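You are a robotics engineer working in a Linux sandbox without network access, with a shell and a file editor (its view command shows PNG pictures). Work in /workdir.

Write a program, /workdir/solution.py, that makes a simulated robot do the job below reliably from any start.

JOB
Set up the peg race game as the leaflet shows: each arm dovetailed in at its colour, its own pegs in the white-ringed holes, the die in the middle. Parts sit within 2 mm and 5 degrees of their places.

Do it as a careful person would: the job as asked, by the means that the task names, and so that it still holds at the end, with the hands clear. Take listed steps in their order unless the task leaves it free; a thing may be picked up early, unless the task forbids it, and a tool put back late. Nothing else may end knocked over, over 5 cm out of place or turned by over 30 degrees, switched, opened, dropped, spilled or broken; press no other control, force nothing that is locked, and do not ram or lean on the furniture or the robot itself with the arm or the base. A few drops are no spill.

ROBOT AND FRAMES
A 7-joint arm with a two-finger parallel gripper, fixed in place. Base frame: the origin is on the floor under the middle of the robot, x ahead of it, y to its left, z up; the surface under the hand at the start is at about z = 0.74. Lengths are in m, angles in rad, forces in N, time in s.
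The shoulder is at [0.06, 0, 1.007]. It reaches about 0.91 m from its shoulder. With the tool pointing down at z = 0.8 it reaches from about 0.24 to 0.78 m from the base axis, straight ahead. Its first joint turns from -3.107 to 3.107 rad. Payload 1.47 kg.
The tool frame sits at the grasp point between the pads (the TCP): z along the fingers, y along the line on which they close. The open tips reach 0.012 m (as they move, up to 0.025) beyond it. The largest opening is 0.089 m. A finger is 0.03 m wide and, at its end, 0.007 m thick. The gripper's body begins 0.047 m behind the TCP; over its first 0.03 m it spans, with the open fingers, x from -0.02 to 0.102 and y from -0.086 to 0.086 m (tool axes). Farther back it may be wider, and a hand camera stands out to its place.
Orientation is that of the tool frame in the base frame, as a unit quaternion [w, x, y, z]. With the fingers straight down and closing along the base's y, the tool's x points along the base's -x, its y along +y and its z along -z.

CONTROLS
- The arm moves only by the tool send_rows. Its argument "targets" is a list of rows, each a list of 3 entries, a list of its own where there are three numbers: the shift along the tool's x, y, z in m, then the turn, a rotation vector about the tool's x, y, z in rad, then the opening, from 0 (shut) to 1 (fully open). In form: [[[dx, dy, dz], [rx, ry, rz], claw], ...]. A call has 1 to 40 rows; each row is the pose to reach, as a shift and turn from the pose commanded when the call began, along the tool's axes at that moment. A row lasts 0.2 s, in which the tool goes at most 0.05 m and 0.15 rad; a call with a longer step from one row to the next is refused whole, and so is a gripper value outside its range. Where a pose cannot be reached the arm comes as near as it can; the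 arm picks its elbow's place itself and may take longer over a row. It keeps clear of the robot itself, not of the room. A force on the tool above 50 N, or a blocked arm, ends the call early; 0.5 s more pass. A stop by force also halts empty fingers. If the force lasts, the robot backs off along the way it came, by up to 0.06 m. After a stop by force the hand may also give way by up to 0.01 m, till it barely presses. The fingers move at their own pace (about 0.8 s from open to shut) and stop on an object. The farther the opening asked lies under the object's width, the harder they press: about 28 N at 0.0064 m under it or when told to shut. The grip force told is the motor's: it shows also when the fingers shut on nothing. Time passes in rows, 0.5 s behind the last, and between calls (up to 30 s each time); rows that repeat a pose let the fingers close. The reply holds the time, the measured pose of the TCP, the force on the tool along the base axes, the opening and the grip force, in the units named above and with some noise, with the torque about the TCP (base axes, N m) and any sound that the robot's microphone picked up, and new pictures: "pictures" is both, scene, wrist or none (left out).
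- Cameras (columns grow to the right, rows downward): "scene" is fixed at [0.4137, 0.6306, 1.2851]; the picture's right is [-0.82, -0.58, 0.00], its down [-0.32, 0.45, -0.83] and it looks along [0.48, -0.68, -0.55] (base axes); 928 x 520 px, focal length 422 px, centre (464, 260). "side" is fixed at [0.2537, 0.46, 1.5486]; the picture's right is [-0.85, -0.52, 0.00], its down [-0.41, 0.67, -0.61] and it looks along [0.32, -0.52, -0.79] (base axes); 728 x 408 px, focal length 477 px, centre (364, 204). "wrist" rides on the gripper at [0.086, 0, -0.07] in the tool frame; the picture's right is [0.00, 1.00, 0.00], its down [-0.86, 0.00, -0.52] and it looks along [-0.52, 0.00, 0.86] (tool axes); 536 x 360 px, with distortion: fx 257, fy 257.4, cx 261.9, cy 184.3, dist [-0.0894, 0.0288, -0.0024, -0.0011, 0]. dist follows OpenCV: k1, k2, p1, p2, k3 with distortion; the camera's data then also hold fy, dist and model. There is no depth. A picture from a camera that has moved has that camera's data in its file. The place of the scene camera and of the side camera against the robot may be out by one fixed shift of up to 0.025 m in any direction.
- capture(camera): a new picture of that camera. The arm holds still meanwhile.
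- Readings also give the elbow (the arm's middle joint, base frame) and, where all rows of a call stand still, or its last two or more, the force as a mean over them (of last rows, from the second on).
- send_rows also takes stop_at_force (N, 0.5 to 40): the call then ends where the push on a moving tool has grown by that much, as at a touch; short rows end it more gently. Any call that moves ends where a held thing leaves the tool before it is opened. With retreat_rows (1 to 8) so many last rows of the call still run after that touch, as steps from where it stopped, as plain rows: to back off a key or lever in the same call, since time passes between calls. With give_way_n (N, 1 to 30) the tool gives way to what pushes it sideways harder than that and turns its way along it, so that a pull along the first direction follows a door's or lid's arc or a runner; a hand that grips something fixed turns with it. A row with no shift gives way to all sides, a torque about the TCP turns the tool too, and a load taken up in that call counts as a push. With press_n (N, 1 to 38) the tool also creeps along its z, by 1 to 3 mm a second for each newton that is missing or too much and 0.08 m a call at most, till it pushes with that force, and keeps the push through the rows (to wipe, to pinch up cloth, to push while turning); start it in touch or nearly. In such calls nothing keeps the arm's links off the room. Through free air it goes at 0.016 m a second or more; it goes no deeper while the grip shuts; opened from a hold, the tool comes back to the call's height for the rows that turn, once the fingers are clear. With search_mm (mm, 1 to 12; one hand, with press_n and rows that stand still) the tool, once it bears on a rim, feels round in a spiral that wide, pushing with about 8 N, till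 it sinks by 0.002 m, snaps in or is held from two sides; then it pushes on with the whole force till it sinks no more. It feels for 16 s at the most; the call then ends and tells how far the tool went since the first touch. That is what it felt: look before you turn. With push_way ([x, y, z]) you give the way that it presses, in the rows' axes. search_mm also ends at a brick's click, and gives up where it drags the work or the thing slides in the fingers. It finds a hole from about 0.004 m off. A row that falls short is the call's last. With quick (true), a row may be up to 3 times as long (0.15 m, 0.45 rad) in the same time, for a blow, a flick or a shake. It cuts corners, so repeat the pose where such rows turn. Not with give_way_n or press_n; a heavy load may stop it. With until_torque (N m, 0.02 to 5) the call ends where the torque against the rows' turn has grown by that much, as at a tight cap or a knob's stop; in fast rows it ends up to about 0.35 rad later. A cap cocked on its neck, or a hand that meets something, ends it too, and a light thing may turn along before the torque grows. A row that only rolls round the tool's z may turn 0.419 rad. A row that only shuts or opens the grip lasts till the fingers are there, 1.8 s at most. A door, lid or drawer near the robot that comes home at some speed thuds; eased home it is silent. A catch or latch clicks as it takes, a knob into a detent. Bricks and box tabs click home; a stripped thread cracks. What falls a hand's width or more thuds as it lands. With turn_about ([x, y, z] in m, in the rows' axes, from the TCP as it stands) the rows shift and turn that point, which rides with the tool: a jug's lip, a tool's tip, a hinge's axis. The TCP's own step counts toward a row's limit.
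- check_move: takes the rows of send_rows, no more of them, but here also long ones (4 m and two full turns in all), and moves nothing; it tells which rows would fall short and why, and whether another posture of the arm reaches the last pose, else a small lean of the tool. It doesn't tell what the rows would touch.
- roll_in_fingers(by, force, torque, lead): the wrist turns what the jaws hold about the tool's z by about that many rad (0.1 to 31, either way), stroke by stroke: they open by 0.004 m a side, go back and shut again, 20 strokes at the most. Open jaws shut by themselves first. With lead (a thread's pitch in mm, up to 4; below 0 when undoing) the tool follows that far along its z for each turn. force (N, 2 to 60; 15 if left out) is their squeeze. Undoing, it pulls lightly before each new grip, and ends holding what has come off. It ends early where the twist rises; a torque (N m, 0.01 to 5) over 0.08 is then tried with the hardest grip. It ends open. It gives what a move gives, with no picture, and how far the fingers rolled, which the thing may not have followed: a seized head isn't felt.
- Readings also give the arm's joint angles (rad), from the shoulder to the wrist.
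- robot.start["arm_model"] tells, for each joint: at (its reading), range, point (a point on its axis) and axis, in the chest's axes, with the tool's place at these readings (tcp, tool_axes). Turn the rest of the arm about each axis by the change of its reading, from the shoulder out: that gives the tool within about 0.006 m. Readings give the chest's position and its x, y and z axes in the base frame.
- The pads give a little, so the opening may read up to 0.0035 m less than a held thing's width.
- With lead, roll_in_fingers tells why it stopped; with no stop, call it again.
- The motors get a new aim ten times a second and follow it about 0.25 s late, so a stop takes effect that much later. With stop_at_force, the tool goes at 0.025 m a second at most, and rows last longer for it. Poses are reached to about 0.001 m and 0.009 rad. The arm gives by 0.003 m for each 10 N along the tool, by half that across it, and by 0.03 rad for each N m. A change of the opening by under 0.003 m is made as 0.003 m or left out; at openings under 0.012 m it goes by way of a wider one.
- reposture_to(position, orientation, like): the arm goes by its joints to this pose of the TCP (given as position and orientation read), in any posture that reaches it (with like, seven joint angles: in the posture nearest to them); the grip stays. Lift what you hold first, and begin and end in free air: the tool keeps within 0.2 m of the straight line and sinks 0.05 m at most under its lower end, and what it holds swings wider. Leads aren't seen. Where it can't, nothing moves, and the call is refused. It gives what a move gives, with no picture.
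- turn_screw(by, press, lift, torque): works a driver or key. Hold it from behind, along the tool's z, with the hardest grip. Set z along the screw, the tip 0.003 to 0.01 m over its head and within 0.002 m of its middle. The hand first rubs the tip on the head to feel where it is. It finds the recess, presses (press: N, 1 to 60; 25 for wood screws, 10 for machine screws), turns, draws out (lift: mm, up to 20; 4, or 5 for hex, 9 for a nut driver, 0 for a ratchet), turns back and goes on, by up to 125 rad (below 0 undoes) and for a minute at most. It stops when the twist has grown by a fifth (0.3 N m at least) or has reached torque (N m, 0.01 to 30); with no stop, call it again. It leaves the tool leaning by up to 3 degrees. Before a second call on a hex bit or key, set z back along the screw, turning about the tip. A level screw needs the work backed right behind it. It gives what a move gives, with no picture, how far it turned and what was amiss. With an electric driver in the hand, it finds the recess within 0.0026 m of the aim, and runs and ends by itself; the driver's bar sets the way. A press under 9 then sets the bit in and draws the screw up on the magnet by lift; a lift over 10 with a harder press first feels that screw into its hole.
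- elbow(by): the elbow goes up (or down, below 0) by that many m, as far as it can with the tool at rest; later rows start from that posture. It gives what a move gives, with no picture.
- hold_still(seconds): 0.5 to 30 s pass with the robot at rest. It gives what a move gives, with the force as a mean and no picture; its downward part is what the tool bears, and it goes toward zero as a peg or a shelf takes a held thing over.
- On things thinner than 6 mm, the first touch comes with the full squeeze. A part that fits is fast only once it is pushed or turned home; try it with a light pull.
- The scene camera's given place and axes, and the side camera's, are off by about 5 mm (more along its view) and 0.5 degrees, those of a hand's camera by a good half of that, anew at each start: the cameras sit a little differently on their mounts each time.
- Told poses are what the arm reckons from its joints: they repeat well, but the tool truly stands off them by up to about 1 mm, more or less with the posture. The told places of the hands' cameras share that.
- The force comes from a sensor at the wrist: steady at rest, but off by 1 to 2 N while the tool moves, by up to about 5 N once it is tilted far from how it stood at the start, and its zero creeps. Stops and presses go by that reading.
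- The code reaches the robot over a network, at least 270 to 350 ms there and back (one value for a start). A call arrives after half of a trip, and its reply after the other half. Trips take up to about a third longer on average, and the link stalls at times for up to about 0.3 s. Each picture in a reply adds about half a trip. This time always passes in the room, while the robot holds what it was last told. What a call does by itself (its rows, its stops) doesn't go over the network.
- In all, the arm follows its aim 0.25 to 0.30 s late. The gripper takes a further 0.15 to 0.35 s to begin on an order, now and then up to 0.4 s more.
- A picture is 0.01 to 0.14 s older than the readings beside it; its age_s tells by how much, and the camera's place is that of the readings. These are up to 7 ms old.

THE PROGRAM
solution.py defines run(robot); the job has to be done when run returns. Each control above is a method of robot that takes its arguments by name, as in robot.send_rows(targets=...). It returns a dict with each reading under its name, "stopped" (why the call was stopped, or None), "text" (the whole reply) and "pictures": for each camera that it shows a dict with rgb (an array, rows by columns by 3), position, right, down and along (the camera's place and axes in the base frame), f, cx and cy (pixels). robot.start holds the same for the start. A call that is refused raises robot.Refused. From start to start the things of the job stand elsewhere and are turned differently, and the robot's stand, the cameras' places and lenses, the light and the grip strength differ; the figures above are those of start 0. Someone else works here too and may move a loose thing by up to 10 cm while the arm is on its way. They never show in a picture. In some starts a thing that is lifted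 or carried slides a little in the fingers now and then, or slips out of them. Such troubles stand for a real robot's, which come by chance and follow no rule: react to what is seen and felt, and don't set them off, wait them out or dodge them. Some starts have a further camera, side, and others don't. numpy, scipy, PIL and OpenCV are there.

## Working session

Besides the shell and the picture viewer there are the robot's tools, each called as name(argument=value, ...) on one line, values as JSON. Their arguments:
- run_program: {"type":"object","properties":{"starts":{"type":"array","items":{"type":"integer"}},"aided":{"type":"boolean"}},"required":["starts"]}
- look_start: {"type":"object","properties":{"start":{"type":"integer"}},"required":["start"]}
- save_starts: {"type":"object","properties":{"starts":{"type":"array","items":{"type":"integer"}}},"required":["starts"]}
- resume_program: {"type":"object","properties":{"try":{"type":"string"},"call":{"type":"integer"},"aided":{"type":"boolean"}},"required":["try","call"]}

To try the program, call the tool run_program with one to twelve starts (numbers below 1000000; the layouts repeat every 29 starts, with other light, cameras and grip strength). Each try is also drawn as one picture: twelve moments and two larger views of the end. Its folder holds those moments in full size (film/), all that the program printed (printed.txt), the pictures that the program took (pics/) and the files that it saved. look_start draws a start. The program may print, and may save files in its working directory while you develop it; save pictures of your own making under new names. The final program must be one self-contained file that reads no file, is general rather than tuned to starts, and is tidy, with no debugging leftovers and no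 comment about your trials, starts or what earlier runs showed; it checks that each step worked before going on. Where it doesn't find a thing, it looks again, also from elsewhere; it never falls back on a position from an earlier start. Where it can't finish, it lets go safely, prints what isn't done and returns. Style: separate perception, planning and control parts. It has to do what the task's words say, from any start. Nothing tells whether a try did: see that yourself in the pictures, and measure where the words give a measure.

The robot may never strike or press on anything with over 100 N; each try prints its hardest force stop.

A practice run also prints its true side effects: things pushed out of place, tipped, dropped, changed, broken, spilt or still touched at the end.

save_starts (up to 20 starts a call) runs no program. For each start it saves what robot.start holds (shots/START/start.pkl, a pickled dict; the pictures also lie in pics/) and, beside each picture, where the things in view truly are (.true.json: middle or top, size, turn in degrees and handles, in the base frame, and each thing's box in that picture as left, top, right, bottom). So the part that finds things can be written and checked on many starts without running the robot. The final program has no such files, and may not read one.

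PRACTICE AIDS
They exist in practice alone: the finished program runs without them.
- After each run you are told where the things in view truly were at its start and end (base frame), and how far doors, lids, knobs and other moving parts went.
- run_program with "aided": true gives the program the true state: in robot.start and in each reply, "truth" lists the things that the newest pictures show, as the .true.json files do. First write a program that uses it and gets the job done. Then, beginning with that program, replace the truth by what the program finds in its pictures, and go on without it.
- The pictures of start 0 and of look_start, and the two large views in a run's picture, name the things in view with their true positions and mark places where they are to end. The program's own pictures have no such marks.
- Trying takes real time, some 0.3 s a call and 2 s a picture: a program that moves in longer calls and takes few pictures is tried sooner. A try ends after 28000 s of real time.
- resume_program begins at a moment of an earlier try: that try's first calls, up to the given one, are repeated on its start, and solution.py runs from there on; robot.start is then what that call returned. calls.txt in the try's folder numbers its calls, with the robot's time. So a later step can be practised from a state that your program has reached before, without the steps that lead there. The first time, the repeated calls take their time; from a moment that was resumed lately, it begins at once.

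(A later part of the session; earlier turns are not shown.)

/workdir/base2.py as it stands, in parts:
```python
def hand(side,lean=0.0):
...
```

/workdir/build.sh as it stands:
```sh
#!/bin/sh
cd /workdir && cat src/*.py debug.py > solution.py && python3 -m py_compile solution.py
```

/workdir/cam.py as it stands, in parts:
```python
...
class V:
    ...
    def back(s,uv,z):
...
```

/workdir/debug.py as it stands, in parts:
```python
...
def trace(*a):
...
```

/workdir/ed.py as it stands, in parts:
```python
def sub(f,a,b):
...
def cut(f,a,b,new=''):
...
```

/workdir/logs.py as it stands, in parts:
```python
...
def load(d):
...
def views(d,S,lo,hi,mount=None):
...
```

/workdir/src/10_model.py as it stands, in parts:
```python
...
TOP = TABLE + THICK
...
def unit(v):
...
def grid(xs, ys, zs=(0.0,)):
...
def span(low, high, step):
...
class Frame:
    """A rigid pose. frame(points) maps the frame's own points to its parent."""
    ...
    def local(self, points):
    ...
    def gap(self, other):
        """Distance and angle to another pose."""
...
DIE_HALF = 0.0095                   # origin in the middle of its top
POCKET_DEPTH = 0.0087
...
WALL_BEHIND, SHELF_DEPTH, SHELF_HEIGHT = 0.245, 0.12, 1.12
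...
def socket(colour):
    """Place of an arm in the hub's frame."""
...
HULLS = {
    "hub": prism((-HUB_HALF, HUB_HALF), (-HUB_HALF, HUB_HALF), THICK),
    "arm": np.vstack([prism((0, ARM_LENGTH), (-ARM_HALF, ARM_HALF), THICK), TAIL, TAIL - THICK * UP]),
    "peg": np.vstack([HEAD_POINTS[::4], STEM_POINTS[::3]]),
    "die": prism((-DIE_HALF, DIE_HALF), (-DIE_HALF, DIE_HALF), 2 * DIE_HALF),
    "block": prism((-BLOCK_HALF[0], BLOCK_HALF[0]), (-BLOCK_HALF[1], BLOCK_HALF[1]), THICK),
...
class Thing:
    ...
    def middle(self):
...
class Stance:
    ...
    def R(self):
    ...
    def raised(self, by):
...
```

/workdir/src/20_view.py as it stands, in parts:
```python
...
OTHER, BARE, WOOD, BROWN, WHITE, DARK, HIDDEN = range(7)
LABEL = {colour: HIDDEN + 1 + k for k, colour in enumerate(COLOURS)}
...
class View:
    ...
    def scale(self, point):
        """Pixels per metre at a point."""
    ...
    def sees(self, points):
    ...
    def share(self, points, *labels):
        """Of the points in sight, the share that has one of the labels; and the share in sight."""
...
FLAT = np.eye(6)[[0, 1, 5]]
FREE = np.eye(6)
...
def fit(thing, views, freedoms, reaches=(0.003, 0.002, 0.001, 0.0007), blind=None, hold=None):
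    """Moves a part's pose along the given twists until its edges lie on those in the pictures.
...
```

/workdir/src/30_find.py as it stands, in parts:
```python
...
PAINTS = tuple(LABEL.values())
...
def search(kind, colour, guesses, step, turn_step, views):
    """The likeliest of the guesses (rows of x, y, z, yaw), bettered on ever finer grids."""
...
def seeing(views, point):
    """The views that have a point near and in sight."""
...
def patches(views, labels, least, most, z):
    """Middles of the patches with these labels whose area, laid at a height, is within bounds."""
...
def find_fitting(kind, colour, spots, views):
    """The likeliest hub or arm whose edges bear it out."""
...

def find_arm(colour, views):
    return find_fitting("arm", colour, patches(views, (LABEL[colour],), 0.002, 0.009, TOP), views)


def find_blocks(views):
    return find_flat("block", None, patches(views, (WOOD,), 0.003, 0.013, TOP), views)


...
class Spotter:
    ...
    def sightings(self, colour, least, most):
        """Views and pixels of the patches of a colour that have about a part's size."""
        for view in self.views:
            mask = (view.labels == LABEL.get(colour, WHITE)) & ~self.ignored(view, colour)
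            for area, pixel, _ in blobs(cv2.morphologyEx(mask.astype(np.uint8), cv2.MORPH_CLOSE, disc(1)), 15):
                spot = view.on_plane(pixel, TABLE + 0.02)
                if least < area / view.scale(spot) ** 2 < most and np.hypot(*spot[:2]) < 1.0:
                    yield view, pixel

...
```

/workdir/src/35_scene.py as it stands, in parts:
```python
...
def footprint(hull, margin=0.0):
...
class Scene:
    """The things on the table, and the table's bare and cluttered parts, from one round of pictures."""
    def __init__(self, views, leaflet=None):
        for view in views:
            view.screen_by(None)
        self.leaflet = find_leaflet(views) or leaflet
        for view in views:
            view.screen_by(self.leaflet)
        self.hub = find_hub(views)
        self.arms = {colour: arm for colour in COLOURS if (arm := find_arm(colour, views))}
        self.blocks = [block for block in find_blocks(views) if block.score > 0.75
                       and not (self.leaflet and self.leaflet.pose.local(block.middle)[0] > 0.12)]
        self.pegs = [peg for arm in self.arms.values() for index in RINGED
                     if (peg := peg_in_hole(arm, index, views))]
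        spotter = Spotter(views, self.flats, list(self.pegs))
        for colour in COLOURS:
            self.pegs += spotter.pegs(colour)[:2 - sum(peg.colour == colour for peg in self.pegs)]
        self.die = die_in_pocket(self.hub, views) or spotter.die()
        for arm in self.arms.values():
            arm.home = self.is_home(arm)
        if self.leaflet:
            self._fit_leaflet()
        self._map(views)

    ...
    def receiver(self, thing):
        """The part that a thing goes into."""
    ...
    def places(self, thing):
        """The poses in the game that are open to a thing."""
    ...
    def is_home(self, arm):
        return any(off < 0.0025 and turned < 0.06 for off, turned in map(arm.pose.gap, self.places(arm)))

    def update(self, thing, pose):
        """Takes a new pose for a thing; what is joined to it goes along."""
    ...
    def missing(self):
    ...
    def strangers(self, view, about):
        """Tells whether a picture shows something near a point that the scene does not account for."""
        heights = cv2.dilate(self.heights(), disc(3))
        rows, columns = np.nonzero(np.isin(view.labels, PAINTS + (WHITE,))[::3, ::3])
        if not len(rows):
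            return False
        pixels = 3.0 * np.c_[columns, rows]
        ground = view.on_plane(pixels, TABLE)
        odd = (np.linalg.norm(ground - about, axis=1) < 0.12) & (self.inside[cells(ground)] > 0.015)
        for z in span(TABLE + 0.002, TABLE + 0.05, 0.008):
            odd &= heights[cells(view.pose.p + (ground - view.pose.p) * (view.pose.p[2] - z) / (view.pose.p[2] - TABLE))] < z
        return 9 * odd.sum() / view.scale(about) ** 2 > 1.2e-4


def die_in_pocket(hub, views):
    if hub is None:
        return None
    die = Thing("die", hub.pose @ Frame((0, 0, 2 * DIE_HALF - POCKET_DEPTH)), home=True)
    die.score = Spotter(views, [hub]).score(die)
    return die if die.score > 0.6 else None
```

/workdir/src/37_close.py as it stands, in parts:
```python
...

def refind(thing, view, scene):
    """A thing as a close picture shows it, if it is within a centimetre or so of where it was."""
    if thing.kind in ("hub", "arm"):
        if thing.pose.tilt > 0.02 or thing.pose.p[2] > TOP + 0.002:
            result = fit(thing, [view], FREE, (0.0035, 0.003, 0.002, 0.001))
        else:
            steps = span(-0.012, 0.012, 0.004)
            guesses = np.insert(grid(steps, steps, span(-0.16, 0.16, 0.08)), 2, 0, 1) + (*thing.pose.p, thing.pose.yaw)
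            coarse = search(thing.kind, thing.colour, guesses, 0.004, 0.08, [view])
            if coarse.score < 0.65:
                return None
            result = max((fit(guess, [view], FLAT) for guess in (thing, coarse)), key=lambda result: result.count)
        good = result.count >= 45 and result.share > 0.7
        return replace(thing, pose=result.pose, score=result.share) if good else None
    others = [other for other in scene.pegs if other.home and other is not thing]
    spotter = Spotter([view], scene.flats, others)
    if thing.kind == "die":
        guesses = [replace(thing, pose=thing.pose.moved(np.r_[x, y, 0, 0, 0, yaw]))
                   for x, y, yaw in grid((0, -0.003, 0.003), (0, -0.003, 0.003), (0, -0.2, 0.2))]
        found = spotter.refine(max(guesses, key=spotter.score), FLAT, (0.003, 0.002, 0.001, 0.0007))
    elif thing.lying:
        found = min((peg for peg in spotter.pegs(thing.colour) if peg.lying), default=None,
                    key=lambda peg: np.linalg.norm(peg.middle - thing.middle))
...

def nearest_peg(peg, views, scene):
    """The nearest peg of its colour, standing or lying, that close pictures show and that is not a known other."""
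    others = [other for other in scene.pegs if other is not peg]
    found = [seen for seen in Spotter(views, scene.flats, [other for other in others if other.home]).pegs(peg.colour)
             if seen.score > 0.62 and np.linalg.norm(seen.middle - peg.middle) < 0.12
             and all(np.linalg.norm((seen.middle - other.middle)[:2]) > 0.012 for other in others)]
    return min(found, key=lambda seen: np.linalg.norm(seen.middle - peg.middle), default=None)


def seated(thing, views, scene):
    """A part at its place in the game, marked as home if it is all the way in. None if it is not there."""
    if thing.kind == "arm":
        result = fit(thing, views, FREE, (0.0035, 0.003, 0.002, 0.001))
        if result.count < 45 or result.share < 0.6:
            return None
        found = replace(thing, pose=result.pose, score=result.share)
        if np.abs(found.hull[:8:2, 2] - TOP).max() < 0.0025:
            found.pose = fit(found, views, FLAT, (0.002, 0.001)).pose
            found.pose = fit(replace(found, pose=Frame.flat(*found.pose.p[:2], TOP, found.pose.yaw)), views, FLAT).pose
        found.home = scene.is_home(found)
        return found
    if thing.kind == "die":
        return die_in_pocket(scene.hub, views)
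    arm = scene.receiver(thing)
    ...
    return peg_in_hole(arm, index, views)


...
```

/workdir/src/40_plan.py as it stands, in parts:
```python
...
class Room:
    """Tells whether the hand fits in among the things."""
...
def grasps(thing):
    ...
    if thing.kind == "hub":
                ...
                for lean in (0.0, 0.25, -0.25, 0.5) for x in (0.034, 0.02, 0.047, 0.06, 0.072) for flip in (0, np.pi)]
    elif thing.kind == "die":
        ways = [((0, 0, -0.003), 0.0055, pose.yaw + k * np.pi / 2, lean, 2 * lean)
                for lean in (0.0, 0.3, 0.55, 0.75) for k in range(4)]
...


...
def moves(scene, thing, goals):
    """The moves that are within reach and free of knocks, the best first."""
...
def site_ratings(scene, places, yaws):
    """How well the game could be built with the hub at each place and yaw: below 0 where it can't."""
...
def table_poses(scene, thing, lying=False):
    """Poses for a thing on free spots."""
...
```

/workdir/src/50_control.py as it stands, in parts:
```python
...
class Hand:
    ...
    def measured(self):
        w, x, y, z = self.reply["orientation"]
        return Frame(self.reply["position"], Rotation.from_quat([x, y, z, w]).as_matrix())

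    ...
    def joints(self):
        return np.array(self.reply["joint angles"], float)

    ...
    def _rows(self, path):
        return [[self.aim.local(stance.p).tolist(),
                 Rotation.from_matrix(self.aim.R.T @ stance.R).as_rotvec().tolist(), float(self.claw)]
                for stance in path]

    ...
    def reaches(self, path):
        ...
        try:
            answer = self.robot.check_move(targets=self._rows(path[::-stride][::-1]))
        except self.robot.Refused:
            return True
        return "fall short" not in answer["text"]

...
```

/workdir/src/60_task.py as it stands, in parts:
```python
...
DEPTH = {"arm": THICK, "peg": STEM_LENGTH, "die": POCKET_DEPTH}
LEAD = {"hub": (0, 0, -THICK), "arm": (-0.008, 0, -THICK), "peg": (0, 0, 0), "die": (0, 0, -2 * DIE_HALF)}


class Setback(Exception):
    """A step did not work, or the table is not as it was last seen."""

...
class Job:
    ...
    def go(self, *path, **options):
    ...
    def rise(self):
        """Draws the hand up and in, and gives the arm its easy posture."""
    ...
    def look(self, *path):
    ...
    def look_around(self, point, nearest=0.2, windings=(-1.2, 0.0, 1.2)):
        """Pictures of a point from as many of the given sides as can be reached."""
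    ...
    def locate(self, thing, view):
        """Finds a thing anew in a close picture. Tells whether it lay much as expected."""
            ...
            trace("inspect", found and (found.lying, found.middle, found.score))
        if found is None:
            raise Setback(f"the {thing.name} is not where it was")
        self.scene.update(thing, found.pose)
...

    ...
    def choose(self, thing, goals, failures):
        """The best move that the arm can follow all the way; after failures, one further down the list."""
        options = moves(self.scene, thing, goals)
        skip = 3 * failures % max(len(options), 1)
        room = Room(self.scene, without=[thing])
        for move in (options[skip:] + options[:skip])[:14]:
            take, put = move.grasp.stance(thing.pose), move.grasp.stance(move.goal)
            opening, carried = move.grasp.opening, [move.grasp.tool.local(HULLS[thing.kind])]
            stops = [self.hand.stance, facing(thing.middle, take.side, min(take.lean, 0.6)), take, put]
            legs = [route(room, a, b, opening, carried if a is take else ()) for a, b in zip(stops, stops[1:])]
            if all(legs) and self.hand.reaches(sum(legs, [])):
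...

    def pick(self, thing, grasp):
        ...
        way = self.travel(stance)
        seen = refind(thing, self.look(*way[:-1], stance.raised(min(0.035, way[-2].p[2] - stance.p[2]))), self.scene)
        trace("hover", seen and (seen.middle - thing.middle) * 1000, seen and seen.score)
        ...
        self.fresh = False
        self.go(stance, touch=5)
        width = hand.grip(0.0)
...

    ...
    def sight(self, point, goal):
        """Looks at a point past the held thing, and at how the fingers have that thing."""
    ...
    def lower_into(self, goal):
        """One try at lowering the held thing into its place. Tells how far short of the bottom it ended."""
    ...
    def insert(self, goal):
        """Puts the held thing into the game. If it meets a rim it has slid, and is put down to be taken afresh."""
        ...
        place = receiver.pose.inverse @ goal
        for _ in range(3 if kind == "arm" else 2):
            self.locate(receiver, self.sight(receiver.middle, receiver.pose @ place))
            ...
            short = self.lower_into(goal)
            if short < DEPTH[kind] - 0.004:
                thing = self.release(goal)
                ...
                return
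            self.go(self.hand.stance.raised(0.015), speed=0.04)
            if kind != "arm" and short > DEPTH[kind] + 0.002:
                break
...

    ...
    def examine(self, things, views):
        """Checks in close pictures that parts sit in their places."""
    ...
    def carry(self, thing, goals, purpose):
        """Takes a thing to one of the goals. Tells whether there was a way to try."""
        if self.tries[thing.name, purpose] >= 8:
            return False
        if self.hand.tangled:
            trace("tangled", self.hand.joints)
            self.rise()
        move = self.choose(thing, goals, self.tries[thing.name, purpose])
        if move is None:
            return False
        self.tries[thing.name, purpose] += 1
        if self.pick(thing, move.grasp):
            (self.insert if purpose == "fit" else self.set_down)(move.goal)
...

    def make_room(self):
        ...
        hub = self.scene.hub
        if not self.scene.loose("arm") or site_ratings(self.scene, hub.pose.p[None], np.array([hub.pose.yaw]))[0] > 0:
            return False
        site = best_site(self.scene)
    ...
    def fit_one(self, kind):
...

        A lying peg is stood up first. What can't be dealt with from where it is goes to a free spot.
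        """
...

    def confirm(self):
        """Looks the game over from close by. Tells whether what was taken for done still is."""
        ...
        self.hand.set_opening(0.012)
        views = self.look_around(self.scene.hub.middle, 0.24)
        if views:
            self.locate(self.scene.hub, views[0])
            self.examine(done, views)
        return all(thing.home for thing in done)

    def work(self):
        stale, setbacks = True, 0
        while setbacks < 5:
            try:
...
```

```bash
cd /workdir && cat > t_chk.py <<'E'
import sys
from logs import *
for a in sys.argv[1:]:
    d,r=a.split(':'); lo,hi=map(int,r.split('-'))
    for n,k,kw,r in load(d):
        if lo<=n<=hi:
            if k=='check_move':
                if 'fall short' in r['text']: print(n,len(kw['targets']),r['text'][:420].replace('\n',' '))
            elif hi-lo<50: print(n,k,r['joint angles'],r['position'])
E
python t_chk.py 014_start41:66-81 | cut -c1-400;  python t_chk.py 014_start41:132-135 014_start37:0-600 014_start0:0-600 014_start34:0-490 | cut -c1-300
```

```text
66 send_rows [0.93, 0.094, -0.014, 2.388, 0.012, 0.661, -1.531] [0.3189, 0.339, 0.8239]
67 16 would fall short: row 15, 16 (row 15: joint 7 at its end (1 is at the shoulder); short by 0.02 m and 1.012 rad; another posture of the arm reaches the last pose)
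68 16 would fall short: row 15, 16 (row 15: joint 7 at its end (1 is at the shoulder); short by 0.02 m and 1.047 rad; another posture of the arm reaches the last pose)
69 16 would fall short: row 15, 16 (row 15: joint 7 at its end (1 is at the shoulder); short by 0.02 m and 1.065 rad; another posture of the arm reaches the last pose)
70 16 would fall short: row 15, 16 (row 15: joint 7 at its end (1 is at the shoulder); short by 0.022 m and 1.1 rad; another posture of the arm reaches the last pose)
71 16 would fall short: row 15, 16 (row 15: joint 7 at its end (1 is at the shoulder); short by 0.017 m and 0.89 rad; another posture of the arm reaches the last pose)
72 23 would fall short: row 6, 7, 8, 9, 15, 16, 17, 18 (row 6: joint 7 at its end (1 is at the shoulder); short by 0.019 m and 1.361 rad; another posture of the arm reaches the last pose)
73 15 would fall short: row 14, 15 (row 14: joint 7 at its end (1 is at the shoulder); short by 0.028 m and 1.117 rad; another posture of the arm reaches the last pose)
74 23 would fall short: row 6, 7, 8, 9, 15, 16, 17, 18 (row 6: joint 7 at its end (1 is at the shoulder); short by 0.02 m and 1.344 rad; another posture of the arm reaches the last pose)
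75 16 would fall short: row 15, 16 (row 15: joint 7 at its end (1 is at the shoulder); short by 0.02 m and 1.012 rad; another posture of the arm reaches the last pose)
76 16 would fall short: row 15, 16 (row 15: joint 7 at its end (1 is at the shoulder); short by 0.018 m and 0.925 rad; another posture of the arm reaches the last pose)
77 23 would fall short: row 6, 7, 8, 9, 15, 16, 17, 18 (row 6: joint 7 at its end (1 is at the shoulder); short by 0.02 m and 1.344 rad; another posture of the arm reaches the last pose)
78 23 would fall short: row 6, 7, 8, 9, 15, 16, 17, 18 (row 6: joint 7 at its end (1 is at the shoulder); short by 0.019 m and 1.361 rad; another posture of the arm reaches the last pose)
79 16 would fall short: row 15, 16 (row 15: joint 7 at its end (1 is at the shoulder); short by 0.02 m and 1.047 rad; another posture of the arm reaches the last pose)
80 16 would fall short: row 15, 16 (row 15: joint 7 at its end (1 is at the shoulder); short by 0.019 m and 0.977 rad; another posture of the arm reaches the last pose)
132 send_rows [-0.18, 0.651, -0.579, 1.937, 0.867, 0.548, 2.122] [0.5012, -0.3833, 0.7684]
133 send_rows [-0.154, 0.613, -0.616, 1.943, 0.826, 0.579, 2.155] [0.5011, -0.3833, 0.7877]
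134 7 would fall short: row 5, 6, 7 (row 5: joint 7 at its end (1 is at the shoulder); short by 0.07 m and 2.74 rad; another posture of the arm reaches the last pose)
135 send_rows [0.108, 0.234, -0.888, 2.126, 0.456, 0.682, 2.4] [0.4605, -0.3528, 0.8996]
23 9 would fall short: row 7, 8, 9 (row 7: joint 7 at its end (1 is at the shoulder); short by 0.018 m and 0.681 rad; another posture of the arm reaches the last pose)
24 9 would fall short: row 8 (row 8: joint 5, 6 at its end (1 is at the shoulder); short by 0.051 m and 2.251 rad; another posture of the arm reaches the last pose)
444 18 would fall short: row 5, 6, 7 (row 5: the arm is stretched; short by 0.008 m and 0.017 rad; another posture of the arm reaches the last pose)
445 18 would fall short: row 5, 6, 7 (row 5: the arm is stretched; short by 0.008 m and 0.017 rad; another posture of the arm reaches the last pose)
446 17 would fall short: row 5, 6, 7 (row 5: the arm is stretched; short by 0.008 m and 0.017 rad; another posture of the arm reaches the last pose)
447 17 would fall short: row 5, 6, 7 (row 5: the arm is stretched; short by 0.008 m and 0.017 rad; another posture of the arm reaches the last pose)
465 20 would fall short: row 7, 8, 9, 10, 11, 12, 13 (row 7: joint 7 at its end (1 is at the shoulder); short by 0.002 m and 0.105 rad; another posture of the arm reaches the last pose)
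466 20 would fall short: row 7, 8, 9, 10, 11, 12, 13, 14, 15, 16 (row 7: joint 7 at its end (1 is at the shoulder); short by 0.002 m and 0.105 rad; another posture of the arm reaches the last pose)
467 21 would fall short: row 7, 8, 9, 10, 11, 12, 13, 14, 15, 16, 17, 18 (row 7: joint 7 at its end (1 is at the shoulder); short by 0.002 m and 0.105 rad; another posture of the arm reaches the last pose)
468 21 would fall short: row 7, 8, 9, 10, 11, 12, 13, 14, 15, 16, 17, 18 (row 7: joint 7 at its end (1 is at the shoulder); short by 0.002 m and 0.105 rad; another posture of the arm reaches the last pose)
469 15 would fall short: row 14, 15 (row 14: joint 5, 6 at its end (1 is at the shoulder); short by 0.01 m and 2.531 rad; another posture of the arm reaches the last pose)
101 18 would fall short: row 6, 7, 8, 9, 10, 11, 12, 13, 14, 15 (row 6: joint 7 at its end (1 is at the shoulder); short by 0.009 m and 0.541 rad; another posture of the arm reaches the last pose)
102 18 would fall short: row 6, 7, 8, 9, 10, 11, 12, 13, 14, 15 (row 6: joint 7 at its end (1 is at the shoulder); short by 0.009 m and 0.576 rad; another posture of the arm reaches the last pose)
349 13 would fall short: row 12, 13 (row 12: joint 7 at its end (1 is at the shoulder); short by 0.024 m and 0.96 rad; another posture of the arm reaches the last pose)
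26 12 would fall short: row 11, 12 (row 11: joint 7 at its end (1 is at the shoulder); short by 0.032 m and 1.658 rad; another posture of the arm reaches the last pose)
27 12 would fall short: row 11, 12 (row 11: joint 7 at its end (1 is at the shoulder); short by 0.026 m and 1.606 rad; another posture of the arm reaches the last pose)
```

```bash
cd /workdir && for s in 0 34 37 41; do stat -c '%n birth %w mod %y' runs/014_start$s/log.txt; ls runs/014_start$s | tr '\n' ' '; du -sh runs/014_start$s; done; df -h . | tail -1; cat ed.py; grep -n "SHIFT\|SHELF_\|BLOCK_" src/*.py | cut -c1-120
```

```text
runs/014_start0/log.txt birth 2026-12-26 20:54:27.434219275 +0000 mod 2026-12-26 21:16:55.862268559 +0000
calls.txt film film.png log.pkl log.txt pics printed.txt solution.py 134M	runs/014_start0
runs/014_start34/log.txt birth 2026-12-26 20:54:28.294219307 +0000 mod 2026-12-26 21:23:25.578282803 +0000
calls.txt film film.png log.pkl log.txt pics printed.txt solution.py 161M	runs/014_start34
runs/014_start37/log.txt birth 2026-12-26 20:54:28.834219327 +0000 mod 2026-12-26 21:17:20.666269466 +0000
calls.txt film film.png log.pkl log.txt pics printed.txt solution.py 153M	runs/014_start37
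runs/014_start41/log.txt birth 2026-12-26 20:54:27.434219275 +0000 mod 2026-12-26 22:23:03.430413571 +0000
calls.txt film film.png log.pkl log.txt pics printed.txt solution.py 465M	runs/014_start41
/dev/vda        252G  3.3G   78G   4% /
def sub(f,a,b):
    f='/workdir/src/'+[x for x in __import__('os').listdir('/workdir/src') if x.startswith(f)][0]
    s=open(f).read(); assert s.count(a)==1,(f,s.count(a),a); open(f,'w').write(s.replace(a,b))
def cut(f,a,b,new=''):
    f='/workdir/src/'+[x for x in __import__('os').listdir('/workdir/src') if x.startswith(f)][0]
    s=open(f).read(); assert s.count(a)==1,(f,s.count(a),a); i=s.index(a); j=s.index(b,i+1) if b else len(s)
    open(f,'w').write(s[:i]+new+s[j:])
src/10_model.py:138:BLOCK_HALF = (0.075, 0.0225)        # origin in the middle of its top
src/10_model.py:139:BLOCK_HOLES = grid((-0.054, -0.018, 0.018, 0.054), (0.0,))
src/10_model.py:143:WALL_BEHIND, SHELF_DEPTH, SHELF_HEIGHT = 0.245, 0.12, 1.12
src/10_model.py:168:    "block": prism((-BLOCK_HALF[0], BLOCK_HALF[0]), (-BLOCK_HALF[1], BLOCK_HALF[1]), THICK),
src/20_view.py:275:SHIFT = np.eye(6)[[0, 1, 2]]
src/30_find.py:35:        x, y = BLOCK_HALF
src/30_find.py:38:                (BLOCK_HOLES, other_than(WOOD, BARE), 1.5),
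```

```bash
cd /workdir && cat > e1.py <<'E'
from ed import *
sub('10','WALL_BEHIND, SHELF_DEPTH, SHELF_HEIGHT = 0.245, 0.12, 1.12','WALL_BEHIND = 0.245')
sub('20','SHIFT = np.eye(6)[[0, 1, 2]]\n','')
# die: never on the robot's own base
sub('30','''                if least < area / view.scale(spot) ** 2 < most and np.hypot(*spot[:2]) < 1.0:
                    yield''','''                if least < area / view.scale(spot) ** 2 < most and 0.17 < np.hypot(*spot[:2]) < 1.0:
                    yield''')
cut('35','def die_in_pocket',None,'''def die_in_pocket(hub, views):
    """The die, if its white top shows over the hub's pocket."""
    if hub is None:
        return None
    die = Thing("die", hub.pose @ Frame((0, 0, 2 * DIE_HALF - POCKET_DEPTH)), home=True)
    top = die.pose(grid(*[span(-0.007, 0.007, 0.002)] * 2))
    shares = [view.share(top, WHITE)[0] for view in seeing(views, die.middle) if view.sees(top) > 0.7]
    die.score = np.median(shares) if shares else 0.0
    return die if die.score > 0.4 else None
''')
sub('35','''        return any(off < 0.0025 and turned < 0.06 for off, turned in map(arm.pose.gap, self.places(arm)))''',
'''        """An arm that is level with the hub and this near its place can only be in the dovetail."""
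        return any(off < 0.005 and turned < 0.1 for off, turned in map(arm.pose.gap, self.places(arm)))

    def in_the_way(self, thing):
        """The loose parts that lie on a thing's places, or close beside them."""
        taken = [footprint(place(HULLS[thing.kind]), 0.012) for place in self.places(thing)]
        return [other for kind in ("arm", "peg", "die") for other in self.loose(kind)
                if other is not thing and any((footprint(other.hull) & mask).any() for mask in taken)]''')
sub('35','np.isin(view.labels, PAINTS + (WHITE,))[::3, ::3]','np.isin(view.labels, PAINTS)[::3, ::3]')
sub('35','"""Tells whether a picture shows something near a point that the scene does not account for."""','"""Tells whether a picture shows a painted part near a point that the scene does not account for."""')
cut('37','def refind(','    others = [other for other in scene.pegs if other.home','''def resting(thing, view):
    """Fit of a hub or arm: flat on the table, unless it clearly is propped up on something."""
    flat = fit(replace(thing, pose=Frame.flat(*thing.pose.p[:2], TOP, thing.pose.yaw)), [view], FLAT)
    if flat.count >= 45 and flat.share > 0.85:
        return flat
    free = fit(thing, [view], FREE, (0.0035, 0.003, 0.002, 0.001))
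    propped = free.pose(HULLS[thing.kind])[:, 2].max() > TOP + 0.004
    return free if propped and free.count > 1.2 * flat.count else flat


def best_fitting(thing, fits):
    best = max(fits, key=lambda result: result.count * result.share, default=None)
    return replace(thing, pose=best.pose, score=best.share) if best and best.count >= 45 and best.share > 0.7 else None


def refind(thing, view, scene):
    """A thing as a close picture shows it, if it is within a centimetre or so of where it was."""
    if thing.kind in ("hub", "arm"):
        steps = span(-0.012, 0.012, 0.004)
        guesses = np.insert(grid(steps, steps, span(-0.16, 0.16, 0.08)), 2, 0, 1) + (*thing.pose.p, thing.pose.yaw)
        coarse = search(thing.kind, thing.colour, guesses, 0.004, 0.08, [view])
        return best_fitting(thing, [resting(guess, view) for guess in (thing, coarse) if coarse.score > 0.6])
''')
sub('37','''def nearest_peg(''','''def still_there(thing, view, scene):
    """Glare and the fingers may hide a thing's marks: it has gone only if it shows elsewhere, or the table does."""
    seen = refind(thing, view, scene)
    if seen:
        return np.linalg.norm(seen.middle - thing.middle) < 0.004
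    return view.share(0.75 * thing.hull + 0.25 * thing.middle, BARE)[0] < 0.25


def nearest_peg(''')
cut('37','''        result = fit(thing, views, FREE, (0.0035, 0.003, 0.002, 0.001))
        if result.count < 45''','''    if thing.kind == "die":
        return die_in_pocket''','''        found = best_fitting(thing, [resting(thing, view) for view in views])
        return found and replace(found, home=scene.is_home(found))
''')
# check_move: turns go on past half a turn
sub('50','''        return [[self.aim.local(stance.p).tolist(),
                 Rotation.from_matrix(self.aim.R.T @ stance.R).as_rotvec().tolist(), float(self.claw)]
                for stance in path]''','''        """Shifts and turns from the commanded pose. A turn goes on past half a circle rather than jumping back."""
        rows, last = [], np.zeros(3)
        for stance in path:
            short = Rotation.from_matrix(self.aim.R.T @ stance.R).as_rotvec()
            long = short - 2 * np.pi * unit(short)
            last = short if np.linalg.norm(short - last) <= np.linalg.norm(long - last) else long
            rows.append([self.aim.local(stance.p).tolist(), last.tolist(), float(self.claw)])
        return rows''')
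cut('60','''        seen = refind(thing, self.look(*way[:-1]''','''        self.go(stance, touch=5)''','''        view = self.look(*way[:-1], stance.raised(min(0.035, way[-2].p[2] - stance.p[2])))
        self.fresh = False
        if not still_there(thing, view, self.scene):
            trace("GONE", thing.name)
            return False
''')
cut('60','''        for _ in range(3 if kind == "arm" else 2):''','''            if short < DEPTH[kind] - 0.004:''','''        for nudge in NUDGES if kind == "arm" else NUDGES[:2]:
            if not any(nudge):
                self.locate(receiver, self.sight(receiver.middle, receiver.pose @ place))
            goal = receiver.pose @ place
            short = self.lower_into(goal @ Frame(nudge))
''')
sub('60','''            self.go(self.hand.stance.raised(0.015), speed=0.04)
            if kind != "arm" and short > DEPTH[kind] + 0.002:''','''            self.go(self.hand.stance.raised(0.015), speed=0.04)
            if short > DEPTH[kind] + (0.004 if kind == "arm" else 0.002):''')
sub('60','''2 * DIE_HALF)}


class Setback''','''2 * DIE_HALF)}
NUDGES = 0.0012 * np.array([[0, 0, 0], [0, 0, 0], [1, 0, 0], [-1, 0, 0], [0, 1, 0], [0, -1, 0]])


class Setback''')
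sub('60','''            if found is None:
                raise Setback(f"the {thing.name} is not in its place")''','''            if found is None or (thing.home and not found.home):
                raise Setback(f"the {thing.name} is not in its place")''')
sub('60','''        if self.tries[thing.name, purpose] >= 8:
            return False
        if self.hand.tangled:
            trace("tangled", self.hand.joints)
            self.rise()
        move = self.choose(thing, goals, self.tries[thing.name, purpose])
        if move is None:
            return False
        self.tries[thing.name, purpose] += 1
''','''        if self.tries[thing.name, purpose] >= 8 or self.tries["moves"] >= 60:
            return False
        move = self.choose(thing, goals, self.tries[thing.name, purpose])
        if move is None:
            return False
        self.tries.update([(thing.name, purpose), "moves"])
''')
cut('60','''        options = moves(self.scene, thing, goals)
''','''            take, put = move.grasp''','''        options = moves(self.scene, thing, goals)
        skip = 3 * failures % max(len(options), 1)
        room = Room(self.scene, without=[thing])
        for rank, move in enumerate((options[skip:] + options[:skip])[:18]):
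            if self.hand.tangled or rank == 6:
                trace("tangled", rank, self.hand.joints)
                self.rise()
''')
sub('60','''        if not self.scene.loose("arm") or site_ratings(self.scene, hub.pose.p[None], np.array([hub.pose.yaw]))[0] > 0:
            return False''','''        begun = any(thing.home for thing in self.scene.things)
        if begun or site_ratings(self.scene, hub.pose.p[None], np.array([hub.pose.yaw]))[0] > 0:
            return False''')
cut('60','''        A lying peg is stood up first.''','''    def confirm''','''        A lying peg is stood up first. What is in the way, or can't be dealt with from where it is,
        goes to a free spot.
        """
        scene = self.scene
        loose = [thing for thing in scene.loose(kind) if scene.places(thing)]
        loose.sort(key=lambda thing: (thing.lying, np.hypot(*thing.middle[:2])))
        for thing in loose:
            if thing.lying:
                if self.carry(thing, table_poses(scene, thing), "stand"):
                    return True
            elif not scene.in_the_way(thing):
                goals = sum(map(spins, scene.places(thing)), []) if kind == "peg" else scene.places(thing)
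                if self.carry(thing, goals, "fit"):
                    return True
        return any(self.carry(other, table_poses(scene, other, other.lying), "shift")
                   for thing in loose for other in scene.in_the_way(thing) or [thing])

''')
sub('60','''        views = self.look_around(self.scene.hub.middle, 0.24)
        if views:
            self.locate(self.scene.hub, views[0])
            self.examine(done, views)
        return all(thing.home for thing in done)''','''        self.examine(done, self.look_around(self.scene.hub.middle, 0.24))
        return True''')
sub('60','while setbacks < 5:','while setbacks < 7:')
E
python e1.py && ./build.sh && python - <<'E'
from dev import *
from logs import *
import re
# offline check of the changed tests on recorded pictures
for d,mount,n in (('014_start34',[-1.43,-0.74,-1.65,-0.55,7.67,4.82],(488,494)),('014_start41',[0.91,-0.38,-7.43,-0.29,3.58,-1.11],(380,388)),('014_start0',[-0.91,-0.46,2.88,-6.37,-1.13,0.81],(508,514))):
    vs=views(d,S,*n,mount); vs[0].camera.calibrated=True
    sc=Scene(vs)
    print(d,len(vs),[(t.name,t.home) for t in sc.things if not t.home],sc.missing(),sc.die.score)
    for a in sc.arms.values():
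        f=seated(a,vs,sc); print('  ',a.name,f.home,f.score,np.array(f.pose.gap(sc.places(a)[0]))*1000)
vs=views('014_start37',S,0,43,[-2.87,-3.05,3.32,-0.86,0.19,-1.16]); vs[0].camera.calibrated=True
sc=Scene([v for v in vs if v.n<=32])
for v in vs:
    if v.n in(37,42): print(v.n,still_there(sc.hub,v,sc))
vs=views('014_start34',S,0,52,[-1.43,-0.74,-1.65,-0.55,7.67,4.82]); vs[0].camera.calibrated=True
sc=Scene([v for v in vs if v.n<=25])
for v in vs:
    if v.n in(47,49): print(v.n,still_there(sc.arms['green'],v,sc),v.share(0.75 * sc.arms['green'].hull + 0.25 * sc.arms['green'].middle, BARE))
E
```

```text
014_start34 3 [('hub', False), ('yellow arm', False), ('block', False)] [] 0.9375
   green arm True 0.9944444444444445 [0.6261 3.1843]
   blue arm True 0.9880952380952381 [0.1469 1.7068]
   red arm True 0.9882352941176471 [0.2191 0.683 ]
   yellow arm False 1.0 [  90.297  3137.3794]
014_start41 4 [('hub', False), ('block', False)] [] 0.875
   green arm True 0.9887640449438202 [1.0535 7.0686]
   blue arm True 0.978021978021978 [0.5091 2.1905]
   red arm True 1.0 [0.5917 6.7494]
   yellow arm True 0.9887640449438202 [0.7666 9.1365]
014_start0 3 [('hub', False)] [] 0.96875
   green arm True 0.9940476190476191 [0.6222 8.6978]
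   blue arm True 0.9941176470588236 [0.5801 9.338 ]
   red arm True 1.0 [ 0.3266 20.173 ]
   yellow arm True 0.9945054945054945 [ 0.4581 12.1476]
37 True
42 True
47 True (0.0, 1.0)
49 False (0.9375, 1.0)
```

```bash
cd /workdir && cat > e2.py <<'E'
from ed import *
cut('30','def find_arm(','def find_blocks','''def find_arm(colour, views, hub):
    """With its rings covered by pegs an arm looks much the same either way round; at its socket the way is known."""
    arm = find_fitting("arm", colour, patches(views, (LABEL[colour],), 0.002, 0.009, TOP), views)
    if arm and hub:
        joined = replace(arm, pose=hub.pose @ socket(colour))
        if np.linalg.norm(joined.middle - arm.middle) < 0.004:
            arm.pose = fit(joined, seeing(views, joined.middle), FLAT).pose
    return arm


''')
sub('35','find_arm(colour, views))','find_arm(colour, views, self.hub))')
E
python e2.py && ./build.sh && python -c "
from dev import *
from logs import *
vs=views('014_start34',S,488,494,[-1.43,-0.74,-1.65,-0.55,7.67,4.82]); vs[0].camera.calibrated=True
sc=Scene(vs); print([(t.name,t.home) for t in sc.things if not t.home],sc.missing())"
```

```text
[('hub', False), ('block', False)] []
```

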